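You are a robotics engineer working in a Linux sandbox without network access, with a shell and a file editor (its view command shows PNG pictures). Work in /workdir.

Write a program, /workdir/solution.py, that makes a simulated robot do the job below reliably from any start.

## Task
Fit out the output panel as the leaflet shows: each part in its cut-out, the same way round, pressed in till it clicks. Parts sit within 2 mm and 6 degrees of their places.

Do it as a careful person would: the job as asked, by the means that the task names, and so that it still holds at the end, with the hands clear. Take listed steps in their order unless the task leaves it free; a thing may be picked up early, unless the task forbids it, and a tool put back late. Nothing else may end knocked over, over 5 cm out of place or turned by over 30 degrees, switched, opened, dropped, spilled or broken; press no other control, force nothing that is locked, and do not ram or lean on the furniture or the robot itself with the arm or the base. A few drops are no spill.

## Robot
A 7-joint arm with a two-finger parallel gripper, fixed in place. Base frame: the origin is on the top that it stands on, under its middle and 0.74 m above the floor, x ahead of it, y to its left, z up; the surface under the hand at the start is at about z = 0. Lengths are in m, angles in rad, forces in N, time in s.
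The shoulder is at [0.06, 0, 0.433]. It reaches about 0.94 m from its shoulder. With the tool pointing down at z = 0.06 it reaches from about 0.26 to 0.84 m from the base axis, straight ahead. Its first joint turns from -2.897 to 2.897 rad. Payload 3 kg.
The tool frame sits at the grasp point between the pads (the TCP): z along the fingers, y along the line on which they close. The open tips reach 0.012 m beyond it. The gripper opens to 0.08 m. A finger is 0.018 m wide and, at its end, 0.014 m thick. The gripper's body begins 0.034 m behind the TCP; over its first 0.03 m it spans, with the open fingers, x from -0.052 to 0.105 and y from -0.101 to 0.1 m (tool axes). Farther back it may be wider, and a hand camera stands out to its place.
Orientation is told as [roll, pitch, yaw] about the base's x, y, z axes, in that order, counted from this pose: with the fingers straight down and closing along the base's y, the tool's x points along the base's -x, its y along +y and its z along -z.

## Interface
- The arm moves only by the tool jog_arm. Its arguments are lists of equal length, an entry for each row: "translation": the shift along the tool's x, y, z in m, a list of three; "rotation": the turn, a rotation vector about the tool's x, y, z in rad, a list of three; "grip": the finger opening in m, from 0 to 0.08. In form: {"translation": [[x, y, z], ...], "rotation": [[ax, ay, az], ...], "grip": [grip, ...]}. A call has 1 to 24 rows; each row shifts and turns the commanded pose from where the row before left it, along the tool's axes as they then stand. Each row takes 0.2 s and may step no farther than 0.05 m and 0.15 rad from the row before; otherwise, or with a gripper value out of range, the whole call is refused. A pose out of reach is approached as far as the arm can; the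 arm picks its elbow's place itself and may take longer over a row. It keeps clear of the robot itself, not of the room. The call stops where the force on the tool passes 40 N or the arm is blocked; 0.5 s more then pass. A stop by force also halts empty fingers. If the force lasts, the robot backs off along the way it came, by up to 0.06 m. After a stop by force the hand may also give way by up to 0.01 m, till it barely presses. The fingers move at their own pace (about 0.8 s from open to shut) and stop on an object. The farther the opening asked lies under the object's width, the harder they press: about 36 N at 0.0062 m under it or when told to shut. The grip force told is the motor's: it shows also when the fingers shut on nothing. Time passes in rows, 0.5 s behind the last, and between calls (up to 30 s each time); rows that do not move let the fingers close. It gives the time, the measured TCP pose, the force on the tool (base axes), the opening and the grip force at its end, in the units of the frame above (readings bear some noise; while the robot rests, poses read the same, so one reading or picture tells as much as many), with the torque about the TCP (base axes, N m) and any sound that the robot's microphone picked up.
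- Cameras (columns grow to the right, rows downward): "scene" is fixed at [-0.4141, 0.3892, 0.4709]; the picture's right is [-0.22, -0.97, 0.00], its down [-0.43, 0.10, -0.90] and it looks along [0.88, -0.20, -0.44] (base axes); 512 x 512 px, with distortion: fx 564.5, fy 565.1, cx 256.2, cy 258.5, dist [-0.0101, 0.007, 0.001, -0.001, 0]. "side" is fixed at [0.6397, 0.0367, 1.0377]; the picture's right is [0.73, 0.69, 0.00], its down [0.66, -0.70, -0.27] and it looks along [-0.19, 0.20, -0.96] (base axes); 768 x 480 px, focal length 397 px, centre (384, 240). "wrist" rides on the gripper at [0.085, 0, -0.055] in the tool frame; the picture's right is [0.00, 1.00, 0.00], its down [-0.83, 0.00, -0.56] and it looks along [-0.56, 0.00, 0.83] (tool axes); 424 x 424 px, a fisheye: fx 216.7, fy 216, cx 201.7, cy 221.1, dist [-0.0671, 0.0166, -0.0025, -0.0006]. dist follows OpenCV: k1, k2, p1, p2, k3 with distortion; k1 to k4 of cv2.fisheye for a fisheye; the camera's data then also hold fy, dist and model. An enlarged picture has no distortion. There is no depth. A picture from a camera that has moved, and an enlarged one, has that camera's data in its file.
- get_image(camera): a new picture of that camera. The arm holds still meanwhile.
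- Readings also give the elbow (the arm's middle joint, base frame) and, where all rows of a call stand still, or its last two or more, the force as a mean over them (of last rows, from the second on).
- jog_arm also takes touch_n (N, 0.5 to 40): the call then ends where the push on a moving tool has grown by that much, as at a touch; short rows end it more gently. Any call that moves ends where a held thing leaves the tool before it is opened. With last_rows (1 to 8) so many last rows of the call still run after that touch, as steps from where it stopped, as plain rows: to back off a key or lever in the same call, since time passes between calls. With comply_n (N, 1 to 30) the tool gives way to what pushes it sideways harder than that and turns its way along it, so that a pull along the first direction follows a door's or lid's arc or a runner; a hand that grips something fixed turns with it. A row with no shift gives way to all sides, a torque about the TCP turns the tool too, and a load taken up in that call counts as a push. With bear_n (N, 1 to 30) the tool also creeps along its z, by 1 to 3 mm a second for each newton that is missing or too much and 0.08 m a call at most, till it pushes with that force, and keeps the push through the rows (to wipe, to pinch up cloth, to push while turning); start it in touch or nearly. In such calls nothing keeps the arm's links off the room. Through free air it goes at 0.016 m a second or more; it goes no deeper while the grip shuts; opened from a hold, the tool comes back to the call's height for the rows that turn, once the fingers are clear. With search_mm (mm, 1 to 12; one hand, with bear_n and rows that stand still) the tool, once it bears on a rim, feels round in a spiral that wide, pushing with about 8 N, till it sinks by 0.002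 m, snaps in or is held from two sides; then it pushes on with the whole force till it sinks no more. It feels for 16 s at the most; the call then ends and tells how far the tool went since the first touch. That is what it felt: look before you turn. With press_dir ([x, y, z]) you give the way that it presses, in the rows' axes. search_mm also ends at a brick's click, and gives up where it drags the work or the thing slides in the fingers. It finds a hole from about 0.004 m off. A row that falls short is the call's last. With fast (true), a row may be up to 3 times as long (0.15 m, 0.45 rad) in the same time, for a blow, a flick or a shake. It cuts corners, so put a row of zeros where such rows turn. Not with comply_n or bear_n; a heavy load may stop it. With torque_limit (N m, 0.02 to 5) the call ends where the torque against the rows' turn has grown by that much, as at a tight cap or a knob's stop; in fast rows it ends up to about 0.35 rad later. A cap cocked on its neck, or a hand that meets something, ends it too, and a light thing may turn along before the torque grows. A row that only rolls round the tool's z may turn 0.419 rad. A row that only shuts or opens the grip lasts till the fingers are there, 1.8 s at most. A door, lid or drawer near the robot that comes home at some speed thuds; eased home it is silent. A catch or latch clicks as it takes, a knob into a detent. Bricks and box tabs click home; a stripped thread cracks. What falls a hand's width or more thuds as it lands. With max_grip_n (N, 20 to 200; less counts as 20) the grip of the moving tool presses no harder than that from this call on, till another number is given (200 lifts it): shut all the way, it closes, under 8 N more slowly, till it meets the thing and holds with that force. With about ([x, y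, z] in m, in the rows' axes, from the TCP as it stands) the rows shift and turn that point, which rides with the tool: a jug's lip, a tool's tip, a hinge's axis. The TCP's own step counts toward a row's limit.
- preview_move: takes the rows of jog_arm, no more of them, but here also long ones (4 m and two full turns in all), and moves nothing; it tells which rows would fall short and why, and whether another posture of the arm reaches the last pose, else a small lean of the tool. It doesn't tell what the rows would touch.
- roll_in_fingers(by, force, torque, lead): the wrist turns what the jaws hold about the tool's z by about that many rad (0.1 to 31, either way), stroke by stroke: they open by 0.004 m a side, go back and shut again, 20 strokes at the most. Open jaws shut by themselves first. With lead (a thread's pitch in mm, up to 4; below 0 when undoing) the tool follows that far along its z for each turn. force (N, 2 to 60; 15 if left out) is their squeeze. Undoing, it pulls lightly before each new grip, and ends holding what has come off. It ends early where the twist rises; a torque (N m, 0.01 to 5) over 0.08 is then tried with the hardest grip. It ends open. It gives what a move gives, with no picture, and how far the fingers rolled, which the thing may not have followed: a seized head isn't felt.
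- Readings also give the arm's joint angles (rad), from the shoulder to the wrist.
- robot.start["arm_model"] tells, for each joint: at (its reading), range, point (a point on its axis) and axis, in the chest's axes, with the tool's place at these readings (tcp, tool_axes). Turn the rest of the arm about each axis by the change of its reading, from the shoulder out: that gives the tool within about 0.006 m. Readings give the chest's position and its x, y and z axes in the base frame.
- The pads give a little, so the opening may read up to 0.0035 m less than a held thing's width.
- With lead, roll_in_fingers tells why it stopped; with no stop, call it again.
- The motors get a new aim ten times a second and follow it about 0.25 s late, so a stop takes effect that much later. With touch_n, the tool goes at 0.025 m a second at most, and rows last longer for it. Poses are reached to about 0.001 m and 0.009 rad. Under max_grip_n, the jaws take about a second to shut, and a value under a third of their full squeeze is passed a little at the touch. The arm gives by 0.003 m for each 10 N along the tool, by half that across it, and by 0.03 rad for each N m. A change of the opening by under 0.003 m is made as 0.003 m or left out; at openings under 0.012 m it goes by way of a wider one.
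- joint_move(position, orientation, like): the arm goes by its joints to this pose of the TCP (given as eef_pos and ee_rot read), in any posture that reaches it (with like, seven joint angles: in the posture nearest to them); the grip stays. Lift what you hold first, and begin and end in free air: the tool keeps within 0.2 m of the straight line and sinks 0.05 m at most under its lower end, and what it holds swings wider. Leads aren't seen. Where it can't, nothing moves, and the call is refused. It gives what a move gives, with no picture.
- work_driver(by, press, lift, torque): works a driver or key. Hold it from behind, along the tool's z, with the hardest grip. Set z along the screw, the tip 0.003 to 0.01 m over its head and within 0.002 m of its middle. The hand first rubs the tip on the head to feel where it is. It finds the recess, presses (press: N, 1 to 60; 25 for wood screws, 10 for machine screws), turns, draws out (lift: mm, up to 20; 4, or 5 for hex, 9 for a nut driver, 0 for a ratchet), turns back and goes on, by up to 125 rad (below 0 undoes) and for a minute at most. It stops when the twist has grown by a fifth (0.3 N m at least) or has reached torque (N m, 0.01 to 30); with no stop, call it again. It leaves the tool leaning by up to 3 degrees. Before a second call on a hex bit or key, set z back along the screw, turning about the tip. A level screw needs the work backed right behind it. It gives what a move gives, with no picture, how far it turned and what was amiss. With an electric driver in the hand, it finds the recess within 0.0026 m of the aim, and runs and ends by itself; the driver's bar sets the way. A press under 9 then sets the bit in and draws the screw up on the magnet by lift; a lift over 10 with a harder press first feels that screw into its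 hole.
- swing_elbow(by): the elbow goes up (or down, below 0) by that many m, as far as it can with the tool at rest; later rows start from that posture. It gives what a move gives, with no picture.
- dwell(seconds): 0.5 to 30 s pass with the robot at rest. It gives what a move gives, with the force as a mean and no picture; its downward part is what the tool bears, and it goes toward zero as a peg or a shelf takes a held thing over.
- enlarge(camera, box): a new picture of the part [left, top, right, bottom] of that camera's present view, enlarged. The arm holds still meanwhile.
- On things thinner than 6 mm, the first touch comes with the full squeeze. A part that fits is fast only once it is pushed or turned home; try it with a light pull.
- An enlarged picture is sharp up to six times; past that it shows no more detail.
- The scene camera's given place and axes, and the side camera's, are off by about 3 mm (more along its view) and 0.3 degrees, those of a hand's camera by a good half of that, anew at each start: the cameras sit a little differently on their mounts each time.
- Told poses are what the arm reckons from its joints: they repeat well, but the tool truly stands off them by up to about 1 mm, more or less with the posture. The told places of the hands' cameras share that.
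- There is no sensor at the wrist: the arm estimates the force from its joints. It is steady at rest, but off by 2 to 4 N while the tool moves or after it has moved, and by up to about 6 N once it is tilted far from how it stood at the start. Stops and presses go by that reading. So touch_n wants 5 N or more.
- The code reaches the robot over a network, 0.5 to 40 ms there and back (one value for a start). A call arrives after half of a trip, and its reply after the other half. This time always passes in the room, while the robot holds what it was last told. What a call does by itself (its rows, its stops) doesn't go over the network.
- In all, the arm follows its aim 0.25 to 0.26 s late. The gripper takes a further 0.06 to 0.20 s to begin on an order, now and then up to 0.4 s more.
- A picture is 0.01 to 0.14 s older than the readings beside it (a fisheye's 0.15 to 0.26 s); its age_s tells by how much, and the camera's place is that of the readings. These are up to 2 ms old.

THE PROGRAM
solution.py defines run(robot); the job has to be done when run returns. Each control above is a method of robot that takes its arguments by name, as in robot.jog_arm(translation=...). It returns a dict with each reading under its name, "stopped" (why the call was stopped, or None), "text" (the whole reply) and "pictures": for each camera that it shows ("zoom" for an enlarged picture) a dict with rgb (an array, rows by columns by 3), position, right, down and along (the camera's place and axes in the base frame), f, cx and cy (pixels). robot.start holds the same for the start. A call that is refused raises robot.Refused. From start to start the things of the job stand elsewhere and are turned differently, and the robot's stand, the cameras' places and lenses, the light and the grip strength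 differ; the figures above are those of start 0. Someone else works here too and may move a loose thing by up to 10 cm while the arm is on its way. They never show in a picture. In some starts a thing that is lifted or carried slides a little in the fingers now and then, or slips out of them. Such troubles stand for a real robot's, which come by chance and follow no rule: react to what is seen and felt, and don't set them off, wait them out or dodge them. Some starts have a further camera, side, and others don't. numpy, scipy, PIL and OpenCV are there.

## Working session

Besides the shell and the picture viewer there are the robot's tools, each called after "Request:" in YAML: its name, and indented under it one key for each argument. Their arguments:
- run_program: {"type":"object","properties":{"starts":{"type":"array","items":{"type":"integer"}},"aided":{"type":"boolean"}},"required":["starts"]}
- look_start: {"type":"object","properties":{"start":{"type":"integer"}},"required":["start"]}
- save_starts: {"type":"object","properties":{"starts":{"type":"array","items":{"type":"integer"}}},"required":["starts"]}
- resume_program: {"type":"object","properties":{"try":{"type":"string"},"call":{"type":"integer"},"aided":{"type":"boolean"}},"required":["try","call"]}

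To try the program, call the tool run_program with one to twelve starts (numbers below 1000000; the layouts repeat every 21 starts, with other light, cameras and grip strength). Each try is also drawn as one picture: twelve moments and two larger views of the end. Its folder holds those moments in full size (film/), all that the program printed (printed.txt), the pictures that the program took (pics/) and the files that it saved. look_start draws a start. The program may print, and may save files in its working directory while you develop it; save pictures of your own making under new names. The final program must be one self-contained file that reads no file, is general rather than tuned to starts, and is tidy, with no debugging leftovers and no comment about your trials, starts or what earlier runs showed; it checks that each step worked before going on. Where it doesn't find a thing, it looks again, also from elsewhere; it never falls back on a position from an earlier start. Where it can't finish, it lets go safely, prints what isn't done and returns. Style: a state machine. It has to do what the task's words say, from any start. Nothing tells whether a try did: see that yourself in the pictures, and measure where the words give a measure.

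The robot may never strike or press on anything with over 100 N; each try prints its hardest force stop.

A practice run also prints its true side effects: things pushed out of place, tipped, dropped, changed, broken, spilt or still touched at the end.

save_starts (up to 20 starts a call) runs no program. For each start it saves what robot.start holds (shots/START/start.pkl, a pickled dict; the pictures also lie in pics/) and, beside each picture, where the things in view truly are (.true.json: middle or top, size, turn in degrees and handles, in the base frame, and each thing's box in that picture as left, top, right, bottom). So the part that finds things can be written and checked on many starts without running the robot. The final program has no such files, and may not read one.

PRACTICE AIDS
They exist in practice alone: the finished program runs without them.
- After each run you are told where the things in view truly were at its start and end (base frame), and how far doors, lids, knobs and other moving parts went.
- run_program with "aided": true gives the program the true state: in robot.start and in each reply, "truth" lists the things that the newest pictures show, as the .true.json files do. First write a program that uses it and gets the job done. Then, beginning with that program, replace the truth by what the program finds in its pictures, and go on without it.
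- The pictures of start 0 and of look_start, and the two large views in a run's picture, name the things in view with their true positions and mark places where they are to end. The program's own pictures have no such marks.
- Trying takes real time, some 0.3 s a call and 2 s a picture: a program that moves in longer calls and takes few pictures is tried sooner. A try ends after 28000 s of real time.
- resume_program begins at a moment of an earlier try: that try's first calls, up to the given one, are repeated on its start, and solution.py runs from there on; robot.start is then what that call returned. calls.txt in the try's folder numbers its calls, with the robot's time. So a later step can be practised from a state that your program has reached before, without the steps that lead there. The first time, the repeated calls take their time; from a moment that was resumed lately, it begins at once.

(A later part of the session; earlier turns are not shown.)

```bash
cd /workdir; cat src/60_arm.py src/70_planning.py
```

```text
# ---------------------------------------------------------------------------------------------
# Moving the arm and taking pictures
# ---------------------------------------------------------------------------------------------

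TRAVEL_ROOM = 12 * MM


def room_to_move(joints, bulk, obstacles):
    """For each posture, the least gap between the obstacles and the arm with `bulk` on its tool."""
    return np.minimum(clearance(bulk.at(tool_pose(joints)), obstacles), clearance(arm_boxes(joints), obstacles))


def joint_path(start, end):
    return np.linspace(start, end, int(length(end - start) / 0.02) + 2)


def routes(start, goal, bulk, obstacles):
    """Yields clear ways between two postures as lists of postures, the shortest first.

    Near an end that is tight itself a way may be as tight, and it may leave a box that the arm's
    own coarse boxes overlap at the outset.
    """
    obstacles = obstacles.only([clearance(arm_boxes(start[None]), obstacles.only([i]))[0] > 0
                                for i in range(len(obstacles.halves))])
    ends = np.array([start, goal])
    end_room = room_to_move(ends, bulk, obstacles)

    def is_clear(path):
        needed = (end_room - 2 * MM + 0.04 * length(path[:, None] - ends)).min(1)
        return room_to_move(path, bulk, obstacles) >= np.minimum(needed, TRAVEL_ROOM)

    near = np.repeat(ends, 3, 0)
    lifted, cost = best_postures(raised(tool_pose(near), np.tile([0.04, 0.1, 0.2], 2)), near)
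    tucked = [[heading, lean, 0, elbow, 0, wrist, end[6]]
              for heading in (*(ends[:, 0] + ends[:, 2]), -0.8, 0, 0.8) for end in ends
              for lean, elbow, wrist in ((0.1, 2.0, 1.0), (-0.2, 2.5, 0.85), (-0.6, 2.65, 1.1))]
    stops = np.vstack([lifted[np.isfinite(cost)], tucked])
    stops = np.vstack([ends, stops[is_clear(stops)]])
    costs = length(stops[:, None] - stops) + 0.3
    checked = set()
    for _ in range(150):
        before = dijkstra(costs, indices=1, return_predecessors=True)[1]
        if before[0] < 0:
            return
        way = [0]
        while way[-1] != 1:
            way.append(before[way[-1]])
        for leg in zip(way, way[1:]):
            if leg not in checked and not is_clear(joint_path(*stops[list(leg)])).all():
                break
            checked.add(leg)
        else:
            yield stops[way[1:]]
            leg = tuple(way[:2])
        costs[leg] = costs[leg[::-1]] = np.inf


def pieces(start, end):
    """Postures that cut a move by joints into parts in which the tool stays near a straight line."""
    path = tool_pose(np.linspace(start, end, 13))[:, :3, 3]
    bulge = length(path - np.linspace(path[0], path[-1], 13)).max()
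    sag = min(path[0, 2], path[-1, 2]) - path[:, 2].min()
    if bulge < 0.12 and sag < 0.03:
        return [end]
    return pieces(start, (start + end) / 2) + pieces((start + end) / 2, end)


class Arm:
    """The robot's controls in terms of poses.  `aim` is the pose last commanded."""

    def __init__(self, robot):
        self.robot = robot
        self.mount = np.eye(4)
        self.load = None
        self.snaps = 0
        self.read(robot.start)
        self.aim, self.grip = self.pose, FULL_OPENING
        self.lens = View(robot.start['pictures']['wrist'], self.mount, self.opening)

    def read(self, reply):
        self.reply = reply
        self.pose = make_pose(Rotation.from_euler('xyz', reply['ee_rot']).as_matrix() @ TOOL_DOWN, reply['eef_pos'])
        self.joints = np.array(reply['joint angles'])
        self.opening = reply['opening']
        self.snaps += any(sound in str(reply.get('heard')) for sound in ('snap', 'click'))

    @property
    def bulk(self):
        """The hand and what it holds, in the tool's frame."""
        return Boxes.join([HAND_BOXES, finger_boxes(self.opening)] + ([self.load] if self.load else []))

    def line(self, goal, step=0.02, **options):
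        """Moves the tool along a straight line; tells whether it got to the end."""
        distance, angle = pose_gap(self.aim, goal)
        count = int(max(1, np.ceil(distance / step), np.ceil(angle / 0.1)))
        twist = turn_vector(self.aim[:3, :3].T @ goal[:3, :3]) / count
        stride = (goal[:3, 3] - self.aim[:3, 3]) / count
        shifts = (stride @ (self.aim[:3, :3] @ turn(np.outer(np.arange(count), twist)))).tolist()
        for first in range(0, count, 24):
            rows = shifts[first:first + 24]
            self.read(self.robot.jog_arm(translation=rows, rotation=[twist.tolist()] * len(rows),
                                         grip=[self.grip] * len(rows), **options))
            if self.reply['stopped']:
                self.aim = self.pose
                return False
        self.aim = goal
        return pose_gap(self.pose, goal)[0] < 5 * MM

    def set_grip(self, opening, **options):
        self.grip = float(np.clip(opening, 0, FULL_OPENING))
        self.read(self.robot.jog_arm(translation=[[0, 0, 0]], rotation=[[0, 0, 0]], grip=[self.grip], **options))

    def settle(self):
        self.read(self.robot.dwell(seconds=0.5))

    def swing(self, joints):
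        """Moves by joints; tells whether the arm got there."""
        for piece in pieces(self.joints, joints):
            goal = tool_pose(piece)
            angles = Rotation.from_matrix(goal[:3, :3] @ TOOL_DOWN).as_euler('xyz')
            try:
                self.read(self.robot.joint_move(position=goal[:3, 3].tolist(), orientation=angles.tolist(),
                                                like=piece.tolist()))
            except self.robot.Refused:
                return False
            self.aim = self.pose if self.reply['stopped'] else goal
            if self.reply['stopped']:
                return False
        return True

    def travel(self, joints, obstacles):
        """Goes to a posture round the obstacles; tells whether the arm got there."""
        for attempt in range(3):
            way = next(islice(routes(self.joints, joints, self.bulk, obstacles), attempt, None), None)
            if way is None:
                return False
            if all(self.swing(posture) for posture in way):
                return True
            if self.reply['stopped']:
                return False
        return False

    def overview(self):
        """The whole picture of the hand's camera."""
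        self.settle()
        return View(self.robot.get_image(camera='wrist')['pictures']['wrist'], self.mount, self.opening)

    def close_up(self, point, radius):
        """An enlarged picture of a ball round a point."""
        self.lens.pose = self.pose @ CAMERA_IN_TOOL @ self.mount
        ball = carry(invert(self.lens.pose), point + radius * sphere_points(60))
        plane = np.clip(ball[:, :2] / np.maximum(ball[:, 2:], 1e-3), -1.7, 1.7)
        frame = grid(*np.linspace(plane.min(0), plane.max(0), 7).T, [1.0])
        u, v = self.lens.project(carry(self.lens.pose, frame)).T.reshape(2, 7, 7) + 0.5
        low, high = np.array([u[0].max(), v[:, 0].max()]), np.array([u[-1].min(), v[:, -1].min()])
        half = np.maximum((high - low) / 2, 16)
        middle = np.clip((low + high) / 2, half, self.lens.size - half)
        box = [int(round(edge)) for edge in (*(middle - half), *(middle + half))]
        return View(self.robot.enlarge(camera='wrist', box=box)['pictures']['zoom'], self.mount, self.opening)

    def look_round(self, bench, spots, radius, distance, slants):
        """Close-ups of the spots from as many places as there are slants, well apart."""
        spots = np.array(spots)
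        target = spots.mean(0)
        azimuth, slant, far = grid(np.arange(0, 360, 15) * DEG, np.array([5, 20, 35, 48, 60]) * DEG, [1, 1.3, 1.7]).T
        level = about_z(azimuth) @ TOOL_DOWN
        sight = (level @ about_y(-slant))[:, :, 2]
        eyes = target - (distance * far)[:, None] * sight
        over_fingers = max(0, (length(spots - target).max() + radius) / distance - 0.3)
        axes = level @ about_y(CAMERA_SLANT - slant - 0.8 * over_fingers) @ CAMERA_IN_TOOL[:3, :3]
        joints, cost = best_postures(make_pose(axes, eyes) @ invert(CAMERA_IN_TOOL))
        obstacles = bench.obstacles()
        cost = 0.25 * cost + 0.8 * (far - 1)
        cost[room_to_move(joints, self.bulk, obstacles) < 1.5 * TRAVEL_ROOM] = np.inf
        ring = (0.7 if len(spots) > 1 else 0.25) * radius * np.array([X, Y, -X, -Y, 0 * Z])
        in_sight = bench.in_sight(eyes, (spots[:, None] + ring).reshape(-1, 3))
        wanted, apart = np.ones(in_sight.shape[1]), np.full(len(cost), 55 * DEG)
        views, slants = [], list(slants)
        for _ in range(len(slants) + 4):
            total = (cost + 0.05 * length(joints - self.joints) + 0.7 * np.abs(slant - slants[0] * DEG)
                     - 1.3 * apart - 2.5 * in_sight @ wanted / wanted.sum())
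            best = total.argmin()
            if not np.isfinite(total[best]):
                break
            cost[best] = np.inf
            if self.travel(joints[best], obstacles):
                self.settle()
                views += [self.close_up(spot, radius) for spot in spots]
                apart = np.minimum(apart, angle_between(sight, sight[best]))
                wanted[in_sight[best]] *= 0.4
                slants.pop(0)
                if not slants:
                    break
        return views
# ---------------------------------------------------------------------------------------------
# Planning how to take a part and where to put it
# ---------------------------------------------------------------------------------------------

FINGER_ROOM, HAND_ROOM, ARM_ROOM = 1.5 * MM, 4 * MM, 8 * MM
LANE = 60 * MM
STALE_COST = 4.0        # what it counts for that a grasp has been tried already
STEP_COST = 10.0        # what one more pick counts for, against the comfort of a grasp


@dataclass
class Grasps:
    """Tool poses in a part's frame; the pads meet `widths` and must open past `spans`."""
    poses: np.ndarray
    widths: np.ndarray
    spans: np.ndarray
    costs: np.ndarray

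    def __getitem__(self, which):
        return Grasps(self.poses[which], self.widths[which], self.spans[which], self.costs[which])


def collect_grasps(kind, spots, angles, depths):
    """Grasps round spots given as (frame with y across the jaws, width, span, cost, highest pad corner)."""
    angle, depth = grid(angles, depths).T
    around = make_pose(about_y(angle) @ TOOL_DOWN) @ shift(np.outer(depth - FINGERTIP, Z))
    pad = np.array([[x, 0, z] for x in (-9, 9) for z in (-7, 12)]) * MM
    found = []
    for frame, width, span, cost, ceiling in spots:
        poses = frame @ around
        keep = ((carry(poses, pad)[..., 2].max(1) < ceiling)
                & (carry(invert(poses), kind.shape.corners)[..., 2].min(1) > -30 * MM))
        same = np.ones(keep.sum())
        found.append((poses[keep], width * same, span * same, cost + np.maximum(9 - depth[keep] / MM, 0) ** 2 / 14))
    return Grasps(*(np.concatenate(column) for column in zip(*found)))


def sides(kind):
    """For each way across a part: the turn about its axis, the body's and the flange's measures."""
    for degrees in range(0, 360, 15 if kind.round else 90):
        order = -1 if degrees % 180 else 1
        yield make_pose(about_z(degrees * DEG)), *(np.resize(size, 2)[::order] * MM for size in (kind.body, kind.flange))


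@cache
def any_grasps(kind):
    """Grasps across the flange, across the body and from face to foot."""
    band, spots = (kind.neck + kind.face) / 2 * MM, []
    for spin, body, flange in sides(kind):
        for along in [0] if kind.round else np.linspace(-1, 1, 5) * (flange[0] / 2 - 5 * MM):
            spots.append((spin @ shift([along, 0, band]), flange[1], flange[1], 0.6 * kind.round + 25 * abs(along), np.inf))
        for along in [0] if kind.round else np.linspace(-1, 1, 3) * (body[0] / 2 - 6 * MM):
            for height, cost in ((7, 0.3), (11, 0.0), (15, 0.0)):
                spots.append((spin @ shift([along, 0, height * MM]), body[1], flange[1], cost + 25 * abs(along),
                              (kind.neck - 1.5) * MM))
    offsets = [np.linspace(-1, 1, 3) * (3 if kind.round else side / 2 - 6) * MM for side in np.resize(kind.body, 2)]
    for flip, x, y in product((1, -1), *offsets):
        spots.append((make_pose(turn(flip * np.pi / 2 * X), [x, y, kind.height / 2 * MM]), kind.height * MM,
                      kind.height * MM, (400 if kind.round else 25) * np.hypot(x, y) + 6 * np.isfinite(kind.ledge), np.inf))
    return collect_grasps(kind, spots, np.arange(0, 360, 5) * DEG, np.array([3, 5, 8, 11]) * MM)


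@cache
def top_grasps(kind):
    """Grasps across the middle of the flange from above, for fitting."""
    band = (kind.neck + kind.face) / 2 * MM
    spots = [(spin @ shift(band * Z), flange[1], flange[1], 0.0, np.inf) for spin, _, flange in sides(kind)]
    return collect_grasps(kind, spots, np.array([0, -8, 8, -16, 16]) * DEG, np.array([9, 6]) * MM)


def hand_room(tools, spans, gap, obstacles):
    """By how much the opening fingers and the hand keep more than their least room from obstacles."""
    room = clearance(finger_boxes(spans, gap).at(tools), obstacles, 8 * MM) - FINGER_ROOM
    rest = room > 0
    room[rest] = np.minimum(room[rest], (clearance(HAND_BOXES.at(tools[rest]), obstacles) - HAND_ROOM) / 2)
    return room


@dataclass
class Station:
    """A tool pose at the work, the straight lane to it, and the posture at the lane's mouth."""
    tool: np.ndarray
    mouth: np.ndarray
    joints: np.ndarray
    opening: float
    cost: float


def stations(tools, spans, obstacles, gaps, lanes=3, limit=None, costs=0.0):
    """Where the hand has room and the arm reaches: the index of each such tool pose and its station."""
    spans, costs = np.broadcast_to(spans, len(tools)), costs + np.zeros(len(tools))
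    best, openings, mouths = np.full(len(tools), np.inf), spans.copy(), tools.copy()
    across, ahead = tools[:, :3, 1], tools[:, :3, 2]
    rising = unit(Z - across * across[:, 2:])
    level = np.cross(across, rising)
    ways = [rising, -ahead, unit(0.15 * rising - level * np.sign(np.sum(level * ahead, 1))[:, None])]
    index = np.arange(len(tools))
    for gap in sorted(gaps):
        room = hand_room(tools[index], spans[index], gap, obstacles)
        index, room = index[room > 0], room[room > 0]
        cost = 1.5 * np.maximum(1 - room / (3 * MM), 0) + max(6 - gap / MM, 0) ** 2 / 10
        better = cost <= best[index]
        best[index[better]], openings[index[better]] = cost[better], spans[index[better]] + 2 * gap
    index = np.flatnonzero(np.isfinite(best))
    joints, effort = best_postures(tools[index])
    best[index] += costs[index] + 0.5 * effort
    keep = np.isfinite(effort) & (clearance(arm_boxes(joints), obstacles) > ARM_ROOM)
    order = np.argsort(best[index[keep]])[:limit]
    index, joints = index[keep][order], joints[keep][order]
    found = []
    for number, way in enumerate(ways[:lanes]):
        clear = np.ones(len(index), bool)
        for distance in (8 * MM, 20 * MM, 38 * MM, LANE):
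            mouths[index] = shift(distance * way[index]) @ tools[index]
            clear &= hand_room(mouths[index], openings[index], 0, obstacles) > 0
        entry = best_postures(mouths[index], joints)[0]
        clear &= (length(entry - joints) < 0.9) & (room_to_move(entry, HAND_BOXES, obstacles) > ARM_ROOM)
        found += [(i, Station(tools[i], mouths[i].copy(), q, openings[i], best[i] + 0.3 * number))
                  for i, q in zip(index[clear], entry[clear])]
        index, joints = index[~clear], joints[~clear]
    return sorted(found, key=lambda item: item[1].cost)


@dataclass
class Placing:
    """Where a held part is to be let go: in a slot or, if there is none, at a better place."""
    station: Station
    goal: np.ndarray
    slot: Slot = None


@dataclass
class Move:
    """How a part is taken and where it goes; `grasp` holds just one."""
    grasp: Grasps
    pick: Station
    placing: Placing

    @property
    def cost(self):
        return self.pick.cost + self.placing.station.cost


def plan_seating(part, grasp, slot, bench):
    """The best way to set a part that is held by this grasp into its cut-out, or None."""
    kind = part.kind
    yaws = np.arange(24) * 15 * DEG if kind.round else np.arange(kind.turns if kind.cue is None else 1) * np.pi
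    seats = bench.pallet @ slot.seat @ make_pose(about_z(yaws))
    short_of_seat = np.arange(7, kind.neck - 7, 1.5) * MM
    goals = raised(seats[:, None], short_of_seat).reshape(-1, 4, 4)
    costs = np.tile(80 * short_of_seat, len(seats)) + 0.2 * angle_between(goals[:, :3, 0], part.pose[:3, 0])
    options = stations(goals @ grasp.poses[0], grasp.spans, bench.obstacles(without=[part]), [3.5 * MM], 1, costs=costs)
    return next((Placing(station, goals[i], slot) for i, station in options), None)


def plan_fitting(part, slot, bench):
    """The best way to take an upright part from above and set it into its cut-out, or None."""
    grasps = top_grasps(part.kind)
    tools = part.pose @ grasps.poses
    picks = stations(tools, grasps.spans, bench.obstacles(without=[part]), (6 * MM, 3.5 * MM, 2 * MM), 1,
                     costs=grasps.costs + 6 * angle_between(tools[:, :3, 2], -Z) + STALE_COST * bench.staleness(tools))
    moves = [Move(grasps[[i]], pick, plan_seating(part, grasps[[i]], slot, bench)) for i, pick in picks[:8]]
    return min((move for move in moves if move.placing), key=lambda move: move.cost, default=None)


def resting_spots(part, bench):
    """Level places for a part, how cramped or out of the way each is, and which lie in the open."""
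    points = grid(np.arange(-240, 341, 30), [-265, -235, -200, -165, -140, -104, -75, -20, 25, 75]) * MM
    disc = sphere_points(300)[:, :2]
    foot = np.hypot(*np.resize(part.kind.body, 2)) / (2.8 if part.kind.round else 2)
    heights = ground_height(points[:, None] + disc * (foot + 4) * MM)
    points = np.c_[points, heights[:, 0]][(np.ptp(heights, axis=1) == 0) & (heights[:, 0] < 30 * MM)]
    spots = carry(bench.pallet, points)
    overhead = clearance(Boxes.of(((-1, 1), (-1, 1), (160, 161))).at(shift(spots)), bench.obstacles([part]), 0.11)
    beside = np.min([length(spots - other.centre) - other.kind.shape.radius for other in bench.parts([part])]
                    + [np.ones(len(spots))], 0) - part.kind.shape.radius
    walled = ground_height(points[:, None, :2] + disc * 40 * MM).max(1) > points[:, 2] + 10 * MM
    in_the_open = (ground_height(points[:, None, :2] + disc * 105 * MM).max(1) == 0) & (beside > 50 * MM)
    costs = (20 * (0.11 - overhead) + 30 * np.maximum(0.06 - beside, 0) + 0.7 * walled + length(points[:, :2])
             + 12 * np.maximum(np.abs(length((spots - SHOULDER)[:, :2]) - 0.5) - 0.07, 0))
    order = np.argsort(costs)
    order = order[beside[order] > 20 * MM]
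    raised_up = points[order, 2] > 0
    best = np.r_[order[in_the_open[order]][:5], order[raised_up][:9], order[~in_the_open[order] & ~raised_up][:4]]
    return spots[best], costs[best], in_the_open[best]


def ways_up(part, grasps):
    """Ways to put a held part down: the grasp's index, the direction that is up in the part's frame,
    and a cost for the picks that it then still needs."""
    index = np.arange(len(grasps.poses))
    across = grasps.poses[:, :3, 1]
    lateral = index[np.abs(across[:, 2]) < 0.6]
    leans = [(0, 0)] + [(sign * lean, cost) for sign in (1, -1) for lean, cost in ((4, 1.2), (8, 4 if part.kind.round else 2), (90, STEP_COST))]
    if not part.kind.round:
        leans += [(15, 5), (-15, 5)]
    picks_left = 1.2 + (part.tilt > 60 * DEG) + (part.tilt > 110 * DEG)
    ways = [(lateral, turn(across[lateral] * lean * DEG) @ Z, cost) for lean, cost in leans
            if cost < STEP_COST or part.tilt > 110 * DEG]
    ways.append((index, np.tile(part.pose[2, :3], (len(index), 1)), STEP_COST * picks_left))
    return (np.concatenate([way[0] for way in ways]), np.vstack([way[1] for way in ways]),
            np.concatenate([np.full(len(way[0]), way[2]) for way in ways]))


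def standing(kind, ups):
    """Poses of a part with its lowest corner at height 0 and its middle over the origin."""
    axis = unit(np.cross(ups, Z) + 1e-9 * X)
    poses = make_pose(turn(axis * angle_between(ups, Z)[:, None])) @ shift(-kind.shape.middle)
    return raised(poses, -carry(poses, kind.shape.corners)[..., 2].min(1))


def plan_placing(part, grasps, costs, bench):
    """Which of the grasps to use, and where to put the part down with it (None if there is no way)."""
    obstacles = bench.obstacles(without=[part])
    spots, spot_costs, in_the_open = resting_spots(part, bench)
    yaws = np.arange(0, 360, 22.5) * DEG
    grounds = make_pose(about_z(yaws), spots[:, None]).reshape(-1, 4, 4)
    index, ups, total = ways_up(part, grasps)
    poses = standing(part.kind, ups)
    floor = Boxes.of(((-900, 900), (-900, 900), (-200, 0)))
    fingers = finger_boxes(grasps.spans[index], 4 * MM).at(poses @ grasps.poses[index])
    drop = np.maximum(FINGER_ROOM + 0.5 * MM - clearance(fingers, floor), 0)
    poses = raised(poses, drop)
    tools = poses @ grasps.poses[index]
    low = clearance(HAND_BOXES.at(tools), floor)
    total = (total + costs[index] + 200 * np.maximum(2 * HAND_ROOM - low, 0) + 1000 * drop
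             + angle_between(tools[:, :3, 2], -Z) ** 2)
    possible = (low > -16 * MM) & (drop < np.where(ups[:, 2] > 0.9, 0.5 * MM, 8 * MM))
    found, failed = [], []
    for k in np.flatnonzero(possible)[np.argsort(total[possible])]:
        if len(found) == 3 or len(failed) == 40 or any(total[k] > placing.station.cost for _, placing in found):
            break
        if any(length(tools[k, 2] - other) < 0.003 for other in failed):
            continue
        place_costs = total[k] + np.repeat(spot_costs + 5 * ~in_the_open * (ups[k, 2] < 0.9), len(yaws))
        place_costs += 1.5 * np.maximum((grounds @ poses[k])[:, :3, 2] @ unit((spots[0] - SHOULDER) * (1 - Z)), 0)
        options = stations(grounds @ tools[k], grasps.spans[index[k]], obstacles, [4 * MM], 1, 20, place_costs)
        found += [(index[k], Placing(station, grounds[j] @ poses[k])) for j, station in options[:1]]
        failed += [] if options else [tools[k, 2]]
    return min(found, key=lambda item: item[1].station.cost, default=(0, None))


def plan_transfer(part, bench, slack=0.0):
    """The best way to stand a part up or, failing that, to get it nearer to that; or None.

    Where the hand cannot come square to the part it comes twisted, and the jaws turn the part.
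    With `slack` the fingers may come that much nearer to things than usual.
    """
    grasps, obstacles = any_grasps(part.kind), bench.obstacles(without=[part]).grown(-slack)
    tools = part.pose @ grasps.poses
    downward = (tools[:, 2, 2] < -0.3) & (np.abs(tools[:, 2, 1]) < 0.8)
    grasps, tools, moves = grasps[downward], tools[downward], []
    spots = carry(tools, 5 * MM * Z)
    levelling = unit(np.cross(Z, tools[:, :3, 1])) * np.clip(tools[:, 2, 1:2], -7 * DEG, 7 * DEG)
    for degrees, levelled in [(0, 0)] + [(degrees, 1) for degrees in (0, 15, -15, 30, -30, 45, -45)]:
        penalty = 0.35 * abs(degrees) + levelled
        if any(move.cost < penalty + 5 for move in moves):
            break
        twisted = nudge(tools, np.c_[0 * levelling, levelled * levelling], spots)
        twisted = nudge(twisted, np.r_[0, 0, 0, 0, 0, degrees * DEG], spots)
        spans = 2 * np.abs(carry(invert(twisted) @ part.pose, part.kind.shape.corners)[..., 1]).max(1)
        fits = np.flatnonzero(spans < FULL_OPENING - 12 * MM)
        costs = grasps.costs[fits] + penalty + STALE_COST * bench.staleness(twisted[fits])
        picks = stations(twisted[fits], spans[fits], obstacles, (6 * MM, 3.5 * MM, 2 * MM), costs=costs)
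        chosen = grasps[fits[[i for i, _ in picks]]]
        i, placing = plan_placing(part, chosen, np.array([pick.cost for _, pick in picks]), bench) if picks else (0, None)
        if placing:
            placing.station.cost -= picks[i][1].cost
            moves.append(Move(chosen[[i]], picks[i][1], placing))
    return min(moves, key=lambda move: move.cost, default=None)


def plan_move(part, slot, bench):
    """The next move for a part: into the slot if it is ready for that, else a step towards it."""
    ready = part.kind is slot.kind and part.tilt < 5 * DEG and part.facing_known
    return (ready and plan_fitting(part, slot, bench) or plan_transfer(part, bench)
            or plan_transfer(part, bench, 1.2 * MM) or plan_transfer(part, bench, 2.2 * MM))
```

```bash
cd /workdir; cat src/15_shapes.py src/20_things.py src/30_kinematics.py
```

```text
# ---------------------------------------------------------------------------------------------
# Shapes for seeing, boxes for keeping clear
# ---------------------------------------------------------------------------------------------

def rectangle(width, depth, z, x=0.0, y=0.0):
    """Corners in m, counter-clockwise, from measures in mm; z may hold one height per corner."""
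    corners = np.array([[-1, -1], [1, -1], [1, 1], [-1, 1]]) * [width / 2, depth / 2] + [x, y]
    return np.c_[corners, np.broadcast_to(z, 4)] * MM


def circle(diameter, z, x=0.0, y=0.0, sides=24):
    """Corners in m, counter-clockwise, from measures in mm."""
    a = np.arange(sides) * 2 * np.pi / sides
    return np.c_[x + diameter / 2 * np.cos(a), y + diameter / 2 * np.sin(a), np.full(sides, z)] * MM


def outline(size, z, inset=0.0, x=0.0, y=0.0):
    """A circle for a size of one number, a rectangle for one of two."""
    return (circle if len(size) == 1 else rectangle)(*(s - 2 * inset for s in size), z, x, y)


def ring_normal(ring):
    return unit(np.cross(ring[1] - ring[0], ring[2] - ring[1]))


@dataclass
class Edges:
    """Straight edges with the normals of the two faces that meet in each.

    An edge shows as an outline where just one face is turned to the camera; a crease also shows
    where both are.
    """
    start: np.ndarray
    end: np.ndarray
    face_a: np.ndarray
    face_b: np.ndarray
    crease: np.ndarray

    @staticmethod
    def join(items):
        return Edges(*(np.concatenate([getattr(e, name) for e in items])
                       for name in ('start', 'end', 'face_a', 'face_b', 'crease')))

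    @staticmethod
    def loop(ring, face_a, face_b, crease):
        return Edges(ring, np.roll(ring, -1, 0), np.broadcast_to(face_a, ring.shape),
                     np.broadcast_to(face_b, ring.shape), np.full(len(ring), crease))

    @staticmethod
    def printed(ring):
        """The border of a flat mark on a face."""
        return Edges.loop(ring, ring_normal(ring), ring_normal(ring), True)

    @staticmethod
    def opening(ring, depth):
        """The upper and lower rim of a cut-out in a level sheet."""
        wall = unit(np.cross(Z, np.roll(ring, -1, 0) - ring))
        return Edges.join([Edges.loop(ring, Z, wall, False),
                           Edges.loop(ring - depth * Z, -Z, wall, False)])


class Block:
    """A convex solid through a stack of rings, all of one material."""

    def __init__(self, material, *rings):
        self.material = material
        rings = np.array(rings)
        self.corners = rings.reshape(-1, 3)
        low, high = rings[:-1], rings[1:]
        sides = unit(np.cross(np.roll(high, -1, 1) - low, high - np.roll(low, -1, 1)))
        bottom, top = -ring_normal(rings[0]), ring_normal(rings[-1])
        self.normals = np.vstack([bottom, sides.reshape(-1, 3), top])
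        self.offsets = (self.normals @ self.corners.T).max(1)
        bands = [bottom, *sides, top]
        edges = [Edges.loop(ring, bands[i], bands[i + 1], False) for i, ring in enumerate(rings)]
        edges += [Edges(a, b, side, np.roll(side, 1, 0), np.zeros(len(a), bool))
                  for a, b, side in zip(low, high, sides)]
        self.edges = Edges.join(edges)
        self.edges.crease = angle_between(self.edges.face_a, self.edges.face_b) > 58 * DEG

    def cast(self, origin, directions, inset=0.0):
        """Ray parameter at which rays enter the block (inf for a miss), and the face entered."""
        slope = self.normals @ directions.T
        slope[np.abs(slope) < 1e-12] = 1e-12
        t = (self.offsets - inset - origin @ self.normals.T).reshape(-1, len(self.offsets)).T / slope
        entering = np.where(slope < 0, t, -np.inf)
        enter, leave = entering.max(0), np.where(slope > 0, t, np.inf).min(0)
        return np.where((enter < leave) & (leave > 0), enter, np.inf), entering.argmax(0)


def box_block(material, x, y, z):
    """A block from its ranges along the three axes, in mm."""
    size, middle = (x[1] - x[0], y[1] - y[0]), ((x[0] + x[1]) / 2, (y[0] + y[1]) / 2)
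    return Block(material, rectangle(*size, z[0], *middle), rectangle(*size, z[1], *middle))


class Shape:
    """Blocks with flat marks on them: what a thing looks like, in its own frame."""

    def __init__(self, blocks, marks=(), edges=None, spacing=1.2 * MM):
        self.blocks, self.marks = blocks, marks
        self.corners = np.vstack([b.corners for b in blocks])
        self.middle = (self.corners.min(0) + self.corners.max(0)) / 2
        self.radius = length(self.corners - self.middle).max()
        if edges is None:
            edges = [b.edges for b in blocks] + [Edges.printed(ring) for _, ring in marks]
        self.edges = Edges.join(edges)
        spans = self.edges.end - self.edges.start
        counts = np.round(length(spans) / spacing).astype(int)
        self.sample_edge = np.repeat(np.arange(len(counts)), counts)
        share = np.concatenate([(np.arange(n) + 0.5) / max(n, 1) for n in counts])
        self.samples = self.edges.start[self.sample_edge] + spans[self.sample_edge] * share[:, None]
        self.tangents = unit(spans[self.sample_edge])

    def cast(self, origin, directions):
        """Distance to the first hit along unit rays, the material there and the normal there."""
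        depth = np.full(len(directions), np.inf)
        material = np.full(len(directions), UNKNOWN)
        normal = np.zeros((len(directions), 3))
        near = np.flatnonzero(length(np.cross(self.middle - origin, directions)) < self.radius)
        origins = origin if origin.ndim == 1 else origin[near]
        for block in self.blocks:
            t, face = block.cast(origins, directions[near])
            nearer = t < depth[near]
            hit = near[nearer]
            depth[hit], material[hit], normal[hit] = t[nearer], block.material, block.normals[face[nearer]]
        points = origin + directions * np.minimum(depth, 10)[:, None]
        for mark, ring in self.marks:
            up = ring_normal(ring)
            level = np.flatnonzero(np.abs((points - ring[0]) @ up) < 0.5 * MM)
            inward = np.cross(up, np.roll(ring, -1, 0) - ring)
            material[level[(points[level] @ inward.T > np.sum(ring * inward, 1)).all(1)]] = mark
        return depth, material, normal

    def hides(self, eye, points, slack=0.3 * MM):
        """Which points the shape hides from an eye, all in the shape's frame."""
        rays, distance = unit(points - eye), length(points - eye)
        hidden = np.zeros(len(points), bool)
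        near = np.flatnonzero(length(np.cross(self.middle - eye, rays)) < self.radius)
        for block in self.blocks if len(near) else ():
            hidden[near] |= block.cast(eye, rays[near], 0.05 * MM)[0] < distance[near] - slack
        return hidden

    def visible_samples(self, eye):
        """Indices of the edge samples that an eye sees, in the shape's frame."""
        sight = unit(eye - self.samples)
        facing_a = np.sum(self.edges.face_a[self.sample_edge] * sight, 1)
        facing_b = np.sum(self.edges.face_b[self.sample_edge] * sight, 1)
        border = (facing_a > 0) != (facing_b > 0)
        crease = self.edges.crease[self.sample_edge] & (np.minimum(facing_a, facing_b) > 0.15)
        index = np.flatnonzero((border | crease) & (np.abs(np.sum(self.tangents * sight, 1)) < 0.95))
        return index[~self.hides(eye, self.samples[index])]


@dataclass
class Boxes:
    """Oriented boxes: poses (... x k x 4 x 4) and half sizes (k x 3)."""
    poses: np.ndarray
    halves: np.ndarray

    @staticmethod
    def of(*ranges):
        """Boxes along the axes, each from its three ranges in mm."""
        ranges = np.array(ranges, float) * MM
        return Boxes(shift(ranges.mean(2)), np.abs(ranges[..., 1] - ranges[..., 0]) / 2)

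    @staticmethod
    def around(blocks):
        return Boxes.of(*(np.c_[b.corners.min(0), b.corners.max(0)] / MM for b in blocks))

    @staticmethod
    def join(items):
        return Boxes(np.concatenate([b.poses for b in items], -3), np.vstack([b.halves for b in items]))

    def at(self, pose):
        return Boxes(pose[..., None, :, :] @ self.poses, self.halves)

    def only(self, which):
        return Boxes(self.poses[..., which, :, :], self.halves[which])

    def grown(self, by):
        return Boxes(self.poses, self.halves + by)

    def as_screen(self):
        """The boxes as a shape that only blocks the view."""
        rings = [(carry(pose, rectangle(2 * x, 2 * y, -z)), carry(pose, rectangle(2 * x, 2 * y, z)))
                 for pose, (x, y, z) in zip(self.poses, self.halves / MM)]
        return Shape([Block(UNKNOWN, *pair) for pair in rings], spacing=10.0)


def clearance(movers, fixed, cap=0.02):
    """For each of n sets of moving boxes, its least gap to the fixed ones (up to `cap`)."""
    back = invert(fixed.poses)
    middles = np.einsum('fij,nkj->nkfi', back[:, :3], movers.poses[..., :, 3], optimize=True)
    outside = length(np.maximum(np.abs(middles) - fixed.halves, 0))
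    n, k, f = np.nonzero(outside < length(movers.halves)[:, None] + cap)
    axes, offset = back[f, :3, :3] @ movers.poses[n, k, :3, :3], middles[n, k, f]
    a, b, size = fixed.halves[f], movers.halves[k], np.abs(axes)
    gap = np.full(len(n), -np.inf)
    for apart in (np.abs(offset) - a - np.einsum('pij,pj->pi', size, b),
                  np.abs(np.einsum('pij,pi->pj', axes, offset)) - b - np.einsum('pij,pi->pj', size, a)):
        gap = np.maximum(gap, length(np.maximum(apart, 0)) + np.minimum(apart.max(1), 0))
    near = np.flatnonzero(gap < cap)
    axes, size, offset, a, b = axes[near], size[near], offset[near], a[near], b[near]
    for i, j, k in ((0, 1, 2), (1, 2, 0), (2, 0, 1)):
        reach = (a[:, j, None] * size[:, k] + a[:, k, None] * size[:, j]
                 + np.roll(b, -1, 1) * np.roll(size[:, i], -2, 1)
                 + np.roll(b, -2, 1) * np.roll(size[:, i], -1, 1))
        apart = np.abs(offset[:, k, None] * axes[:, j] - offset[:, j, None] * axes[:, k]) - reach
        norm = np.sqrt(np.maximum(1 - axes[:, i] ** 2, 0))
        gap[near] = np.maximum(gap[near], np.where(norm > 0.02, apart / np.maximum(norm, 0.02), -1).max(1))
    least = np.full(len(movers.poses), cap)
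    np.minimum.at(least, n, gap)
    return least
# ---------------------------------------------------------------------------------------------
# The parts and the bench.  A part's frame lies in the middle of its foot with z through its face;
# fitted, it has the pallet's axes: x from the outlets to the switch, y towards the leaflet.
# ---------------------------------------------------------------------------------------------

BLACK, WHITE, RED, BLUE, GREEN, METAL, DISPLAY, TABLE, PALLET, TRAY, PANEL, UNKNOWN = range(12)
PART_MATERIALS = 7
CHAMFER, CHAMFER_HEIGHT = 1.5, 3.0      # mm, at the foot of every part
PANEL_TOP = 48.0                        # mm


class Kind:
    """A type of part: a black body under a flange, both round or both square.  Measures in mm.

    `turns` is the number of ways in which it fits its cut-out; where it matters which, `cue` is
    the material of the marks that tell.  Where a control stands on the flange, `ledge` is how far
    the fingertips may reach in from its rim to press the part home.
    """

    def __init__(self, name, body, neck, flange, face, material, tops=(), marks=(),
                 turns=1, cue=None, ledge=np.inf):
        self.name, self.body, self.neck, self.flange, self.face = name, body, neck, flange, face
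        self.turns, self.cue, self.ledge = turns, cue, ledge
        self.round = len(body) == 1
        trunk = Block(BLACK, outline(body, 0, CHAMFER), outline(body, CHAMFER_HEIGHT), outline(body, neck))
        collar = Block(material, outline(flange, neck, 0.5), outline(flange, neck + 0.5),
                       outline(flange, face - 0.5), outline(flange, face, 0.5))
        self.shape = Shape([trunk, collar, *tops], marks)
        self.boxes = Boxes.around(self.shape.blocks)
        self.height = self.shape.corners[:, 2].max() / MM


OUTLET = Kind('mains outlet', (40, 40), 24, (46, 46), 28, WHITE, turns=4, cue=BLACK,
              marks=[(BLACK, rectangle(3, 9, 28, 0, 9)),
                     (BLACK, circle(5.8, 28, -10, -7, 12)), (BLACK, circle(5.8, 28, 10, -7, 12))])
METER = Kind('volt meter', (45, 26), 22.5, (50, 31), 25.7, BLACK, turns=2, cue=WHITE,
             marks=[(DISPLAY, rectangle(42, 20, 25.7)),
                    (WHITE, np.array([[14.5, -6.9, 25.7], [16.1, -6.9, 25.7], [13.3, 1.3, 25.7], [11.6, 1.3, 25.7]]) * MM),
                    (WHITE, np.array([[14.7, -6.9, 25.7], [16.3, -6.9, 25.7], [19.2, 1.3, 25.7], [17.5, 1.3, 25.7]]) * MM)])
MODULE = Kind('charging module', (31, 17), 26, (36, 22), 29.3, BLUE, turns=2,
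              marks=[(METAL, rectangle(13.7, 6.4, 29.3, x)) for x in (-7.5, 7.5)])
ROCKER = Kind('rocker switch', (22, 28), 24, (26, 32), 27, BLACK, turns=2, cue=WHITE, ledge=2.3,
              tops=[Block(RED, rectangle(18, 12, 27, 0, -6), rectangle(18, 12, (33, 33, 29, 29), 0, -6)),
                    Block(RED, rectangle(18, 12, 27, 0, 6), rectangle(18, 12, 29, 0, 6))],
              marks=[(WHITE, rectangle(1.6, 6, 29, 0, 6.6))])
LAMP = Kind('pilot lamp', (13,), 24, (17,), 27, GREEN,
            tops=[Block(GREEN, circle(13.3, 27), circle(13.25, 30.3), circle(11, 33.2), circle(6, 34))])
BREAKER = Kind('reset breaker', (16,), 28, (22,), 32, METAL, ledge=4.0,
               tops=[Block(BLACK, circle(9.5, 32), circle(9.5, 38.3), circle(8.1, 39))])
KINDS = [OUTLET, METER, MODULE, ROCKER, LAMP, BREAKER]


@dataclass(frozen=True)
class Slot:
    """A cut-out, its place on the pallet in mm and the kind of part that belongs in it."""
    kind: Kind
    x: float
    y: float

    def rim(self, grown=0.0):
        return outline(self.kind.body, PANEL_TOP, -0.25 - grown, self.x, self.y)

    @property
    def seat(self):
        """The pose of the fitted part on the pallet."""
        return shift(np.array([self.x, self.y, PANEL_TOP - self.kind.neck]) * MM)


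SLOTS = [Slot(OUTLET, -90, -2), Slot(OUTLET, -32, -2), Slot(METER, 36, 22), Slot(MODULE, 36, -26),
         Slot(ROCKER, 98, 20), Slot(LAMP, 109, -27), Slot(BREAKER, 80, -27)]    # the leaflet's order

POCKETS = [rectangle(42, 42, 22, -250, 45), rectangle(42, 42, 22, -250, -45), rectangle(47, 28, 22, 225, 55),
           rectangle(33, 19, 22, 225, -5), rectangle(18, 18, 22, 225, -60), rectangle(24, 30, 22, 290, 55),
           rectangle(15, 15, 22, 292, -45)]
TABLE_TOP = box_block(TABLE, (-680, 680), (-390, 390), (-200, 0))
PALLET_BLOCKS = [box_block(PALLET, (-340, 340), (-120, 120), (0, 14)),
                 box_block(TRAY, (-290, -210), (-85, 85), (14, 22)),
                 box_block(TRAY, (190, 322), (-90, 90), (14, 22)),
                 box_block(TRAY, (-140, 140), (-66, 66), (14, 45))]
SHEET = box_block(PANEL, (-128, 128), (-54, 54), (44, PANEL_TOP))
FIXTURE = Shape([TABLE_TOP, *PALLET_BLOCKS, SHEET],
                marks=[(PALLET, ring) for ring in POCKETS] + [(UNKNOWN, slot.rim(1)) for slot in SLOTS],
                edges=[block.edges for block in (*PALLET_BLOCKS, SHEET)], spacing=6 * MM)
CUT_OUTS = Shape([SHEET], edges=[Edges.opening(slot.rim(), 2 * MM) for slot in SLOTS], spacing=1.5 * MM)
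PANEL_EDGES = Shape([SHEET], edges=[CUT_OUTS.edges, Edges.printed(SHEET.corners[4:])], spacing=1.5 * MM)
SHEET_SCREEN = Shape([SHEET], spacing=1.0)
FIXTURE_BOXES = Boxes.join([Boxes.around([*PALLET_BLOCKS, SHEET]),
                            Boxes.of(((-1500, 1500), (-1500, 1500), (-200, 0)),     # table
                                     ((-1500, 1500), (380, 600), (0, 1500)),        # wall behind
                                     ((660, 900), (-1500, 1500), (0, 1500)))])      # wall beside

# The leaflet's frame lies in the middle of its lower edge; the board leans back over its foot.
LEAFLET_LEAN = make_pose(turn(60 * DEG * X), 5 * MM * Z)
LEAFLET_FACE = carry(LEAFLET_LEAN, rectangle(420, 300, 0, 0, 150))
LEAFLET = Shape([Block(UNKNOWN, rectangle(420, 192, 0, 0, 96), LEAFLET_FACE)],
                edges=[Edges.printed(LEAFLET_FACE + 0.3 * MM * Z)], spacing=6 * MM)
LEAFLET_BOXES = Boxes.join([Boxes.of(((-213, 213), (-5, 304), (-10, 3))).at(LEAFLET_LEAN),
                            Boxes.of(((-213, 213), (0, 196), (0, 5)))])


def ground_map(holes=()):
    """Heights of the table, the pallet and what is fixed to it, on a 1 mm raster."""
    heights = np.zeros((800, 1400), np.float32)
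    for ring in (*(block.corners[4:] for block in (*PALLET_BLOCKS, SHEET)), *(p - 8 * MM * Z for p in POCKETS), *holes):
        corners = np.round(ring[:, :2] / MM + (700, 400)).astype(np.int32)
        cv2.fillConvexPoly(heights, corners, float(ring[0, 2]))
    return heights


GROUND = ground_map()
LOW_GROUND = cv2.erode(ground_map([slot.rim() - 30 * MM * Z for slot in SLOTS]), np.ones((5, 5)))


def ground_height(points, heights=GROUND):
    """Height of the ground under points in the pallet's frame."""
    return heights[np.clip(points[..., 1] / MM + 400.5, 0, 799).astype(int),
                   np.clip(points[..., 0] / MM + 700.5, 0, 1399).astype(int)]
# ---------------------------------------------------------------------------------------------
# The arm's kinematics and bulk
# ---------------------------------------------------------------------------------------------

SHOULDER = np.array([0.06, 0, 0.433])
UPPER_ARM = np.array([0.0825, 0, 0.316])
FOREARM = np.array([-0.0825, 0, 0.384])
WRIST_TO_TOOL = np.array([-0.088, 0, 0.207])
JOINT_RANGE = np.array([[-2.862, 2.862], [-1.727, 1.727], [-2.862, 2.862], [0.105, 3.036],
                        [-2.862, 2.862], [-0.575, 3.124], [-3.647, 2.076]])
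TOOL_DOWN = np.diag([-1.0, 1, -1])
CAMERA_SLANT = 0.5975
CAMERA_IN_TOOL = make_pose(about_y(-CAMERA_SLANT) @ about_z(np.pi / 2), [0.0847, -0.0007, -0.0549])
FULL_OPENING = 0.08
FINGERTIP = 0.012

HAND_BOXES = Boxes.join([
    Boxes.of(((-20, 20), (-104, 104), (-104, -34)),       # body
             ((-53, -20), (-17, 17), (-94, -43)),         # box at the back
             ((-46, 46), (-46, 46), (-156, -98)),         # flange
             ((-27, 27), (-112, 112), (-146, -98)),       # grip and cable
             ((20, 90), (-6, 6), (-104, -72))),           # camera stalk
    Boxes.of(((-14, 14), (-14, 14), (-27, 1))).at(CAMERA_IN_TOOL)])
HOUSING_BOXES = Boxes.of(((-132, -44), (-46, 46), (-82, 51)), ((-60, 48), (-56, 56), (-50, 50)))
FOREARM_BOXES = Boxes.of(((-50, 50), (20, 130), (-170, 52)), ((-58, 58), (-58, 110), (-400, -170)),
                         ((20, 145), (-115, 115), (-445, -325)))
STAND_BOXES = Boxes.of(((-200, 150), (-130, 220), (69, 100)),         # plate
                       ((-115, 115), (-115, 115), (0, 70)),           # pedestal
                       ((-100, 133), (-90, 90), (100, 240)),          # foot of the arm
                       ((-10, 130), (-70, 70), (240, 360)),           # first link
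                       ((-45, 165), (-105, 105), (360, 500)),         # shoulder
                       ((-205, -115), (125, 215), (100, 125)),        # foot of the post
                       ((-186, -134), (144, 196), (125, 1200)))       # post


def finger_boxes(opening, travel=0.0):
    """Both fingers in the tool's frame, with the room they sweep as each opens by `travel` more."""
    t = travel / MM
    parts = [((-6.5, 6.5), (0, t + 14), (0, 12)), ((-9, 9), (0, t + 14), (-7, 9.5)),
             ((-9.5, 9.5), (5, t + 21), (-16, -7)), ((-10.5, 10.5), (10, t + 26), (-34, -16))]
    finger = Boxes.of(*parts).at(shift(np.multiply.outer(opening, Y / 2)))
    return Boxes.join([finger, finger.at(make_pose(about_z(np.pi)))])


def link_poses(joints):
    """Poses of the forearm (at the wrist), the wrist housing and the tool."""
    q = np.moveaxis(np.asarray(joints, float), -1, 0)
    upper = about_z(q[0]) @ about_y(q[1]) @ about_z(q[2])
    lower = upper @ about_y(q[3])
    wrist = SHOULDER + upper @ UPPER_ARM + lower @ FOREARM
    forearm = lower @ about_z(q[4])
    housing = forearm @ about_y(q[5])
    tool = make_pose(housing @ about_z(q[6]), wrist + housing @ WRIST_TO_TOOL)
    return make_pose(forearm, wrist), make_pose(housing, wrist), tool


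def tool_pose(joints):
    return link_poses(joints)[2]


def arm_boxes(joints):
    forearm, housing, _ = link_poses(joints)
    return Boxes.join([FOREARM_BOXES.at(forearm), HOUSING_BOXES.at(housing)])


def postures(tools, margin=0.1, spare=3 * MM):
    """All postures (n x m x 7) for n tool poses, over a sweep of the last joint; NaN where none.

    The joints keep `margin` from their stops, and the arm stays `spare` short of full stretch.
    """
    rotation, position = tools[:, None, :3, :3], tools[:, None, :3, 3]
    to_shoulder = ((SHOULDER - position)[..., None, :] @ rotation)[..., 0, :]
    sweep = np.r_[np.arange(-12, 13) * 0.1, np.arange(1.4, 4.95, 0.2)]
    q7 = -np.arctan2(to_shoulder[..., 1], to_shoulder[..., 0]) + sweep
    q7 = (q7 - JOINT_RANGE[6].mean() + np.pi) % (2 * np.pi) - np.pi + JOINT_RANGE[6].mean()
    housing = rotation @ about_z(-q7)
    back = ((SHOULDER - position)[..., None, :] @ housing)[..., 0, :] + WRIST_TO_TOOL
    a, b = length(UPPER_ARM), length(FOREARM)
    span = np.where(length(back) < a + b - spare, length(back), np.nan)
    with np.errstate(invalid='ignore'):
        q4 = np.arccos((span ** 2 - a * a - b * b) / (2 * a * b)) + angle_between(UPPER_ARM, FOREARM)
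        seen = -about_y(-q4) @ UPPER_ARM - FOREARM
        lean = np.arcsin(-back[..., 1] / seen[..., 0])
    found = []
    for q5 in (lean, np.where(lean > 0, np.pi, -np.pi) - lean):
        q6 = np.arctan2(np.cos(q5) * seen[..., 0], seen[..., 2]) - np.arctan2(back[..., 0], back[..., 2])
        q6 = (q6 + np.pi / 2) % (2 * np.pi) - np.pi / 2
        upper = housing @ about_y(-q6) @ about_z(-q5) @ about_y(-q4)
        sign = np.where(upper[..., 2, 0] > 0, -1.0, 1.0)
        q1 = np.arctan2(sign * upper[..., 1, 2], sign * upper[..., 0, 2])
        q2 = sign * np.arccos(np.clip(upper[..., 2, 2], -1, 1))
        q3 = np.arctan2(sign * upper[..., 2, 1], -sign * upper[..., 2, 0])
        found.append(np.stack([q1, q2, q3, q4, q5, q6, q7], -1))
    found = np.concatenate(found, 1)
    inside = ((found > JOINT_RANGE[:, 0] + margin) & (found < JOINT_RANGE[:, 1] - margin)).all(-1)
    return np.where(inside[..., None], found, np.nan)


def awkwardness(joints):
    """How far a posture is from elbow up with every joint well inside its range."""
    room = np.minimum(joints - JOINT_RANGE[:, 0], JOINT_RANGE[:, 1] - joints)
    return (0.6 * joints[..., 2] ** 2 + 0.15 * joints[..., 4] ** 2
            + 3 * np.sum(np.maximum(0.4 - room, 0) ** 2, -1))


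def best_postures(tools, near=None):
    """For each tool pose the easiest posture, or that closest to `near`, and its cost (or inf)."""
    options = postures(tools)
    cost = awkwardness(options)
    if near is not None:
        cost = cost + 4 * np.sum((options - np.reshape(near, (-1, 1, 7))) ** 2, -1)
    cost = np.nan_to_num(cost, nan=np.inf)
    best = cost.argmin(1)
    rows = np.arange(len(tools))
    return np.nan_to_num(options[rows, best]), cost[rows, best]
```

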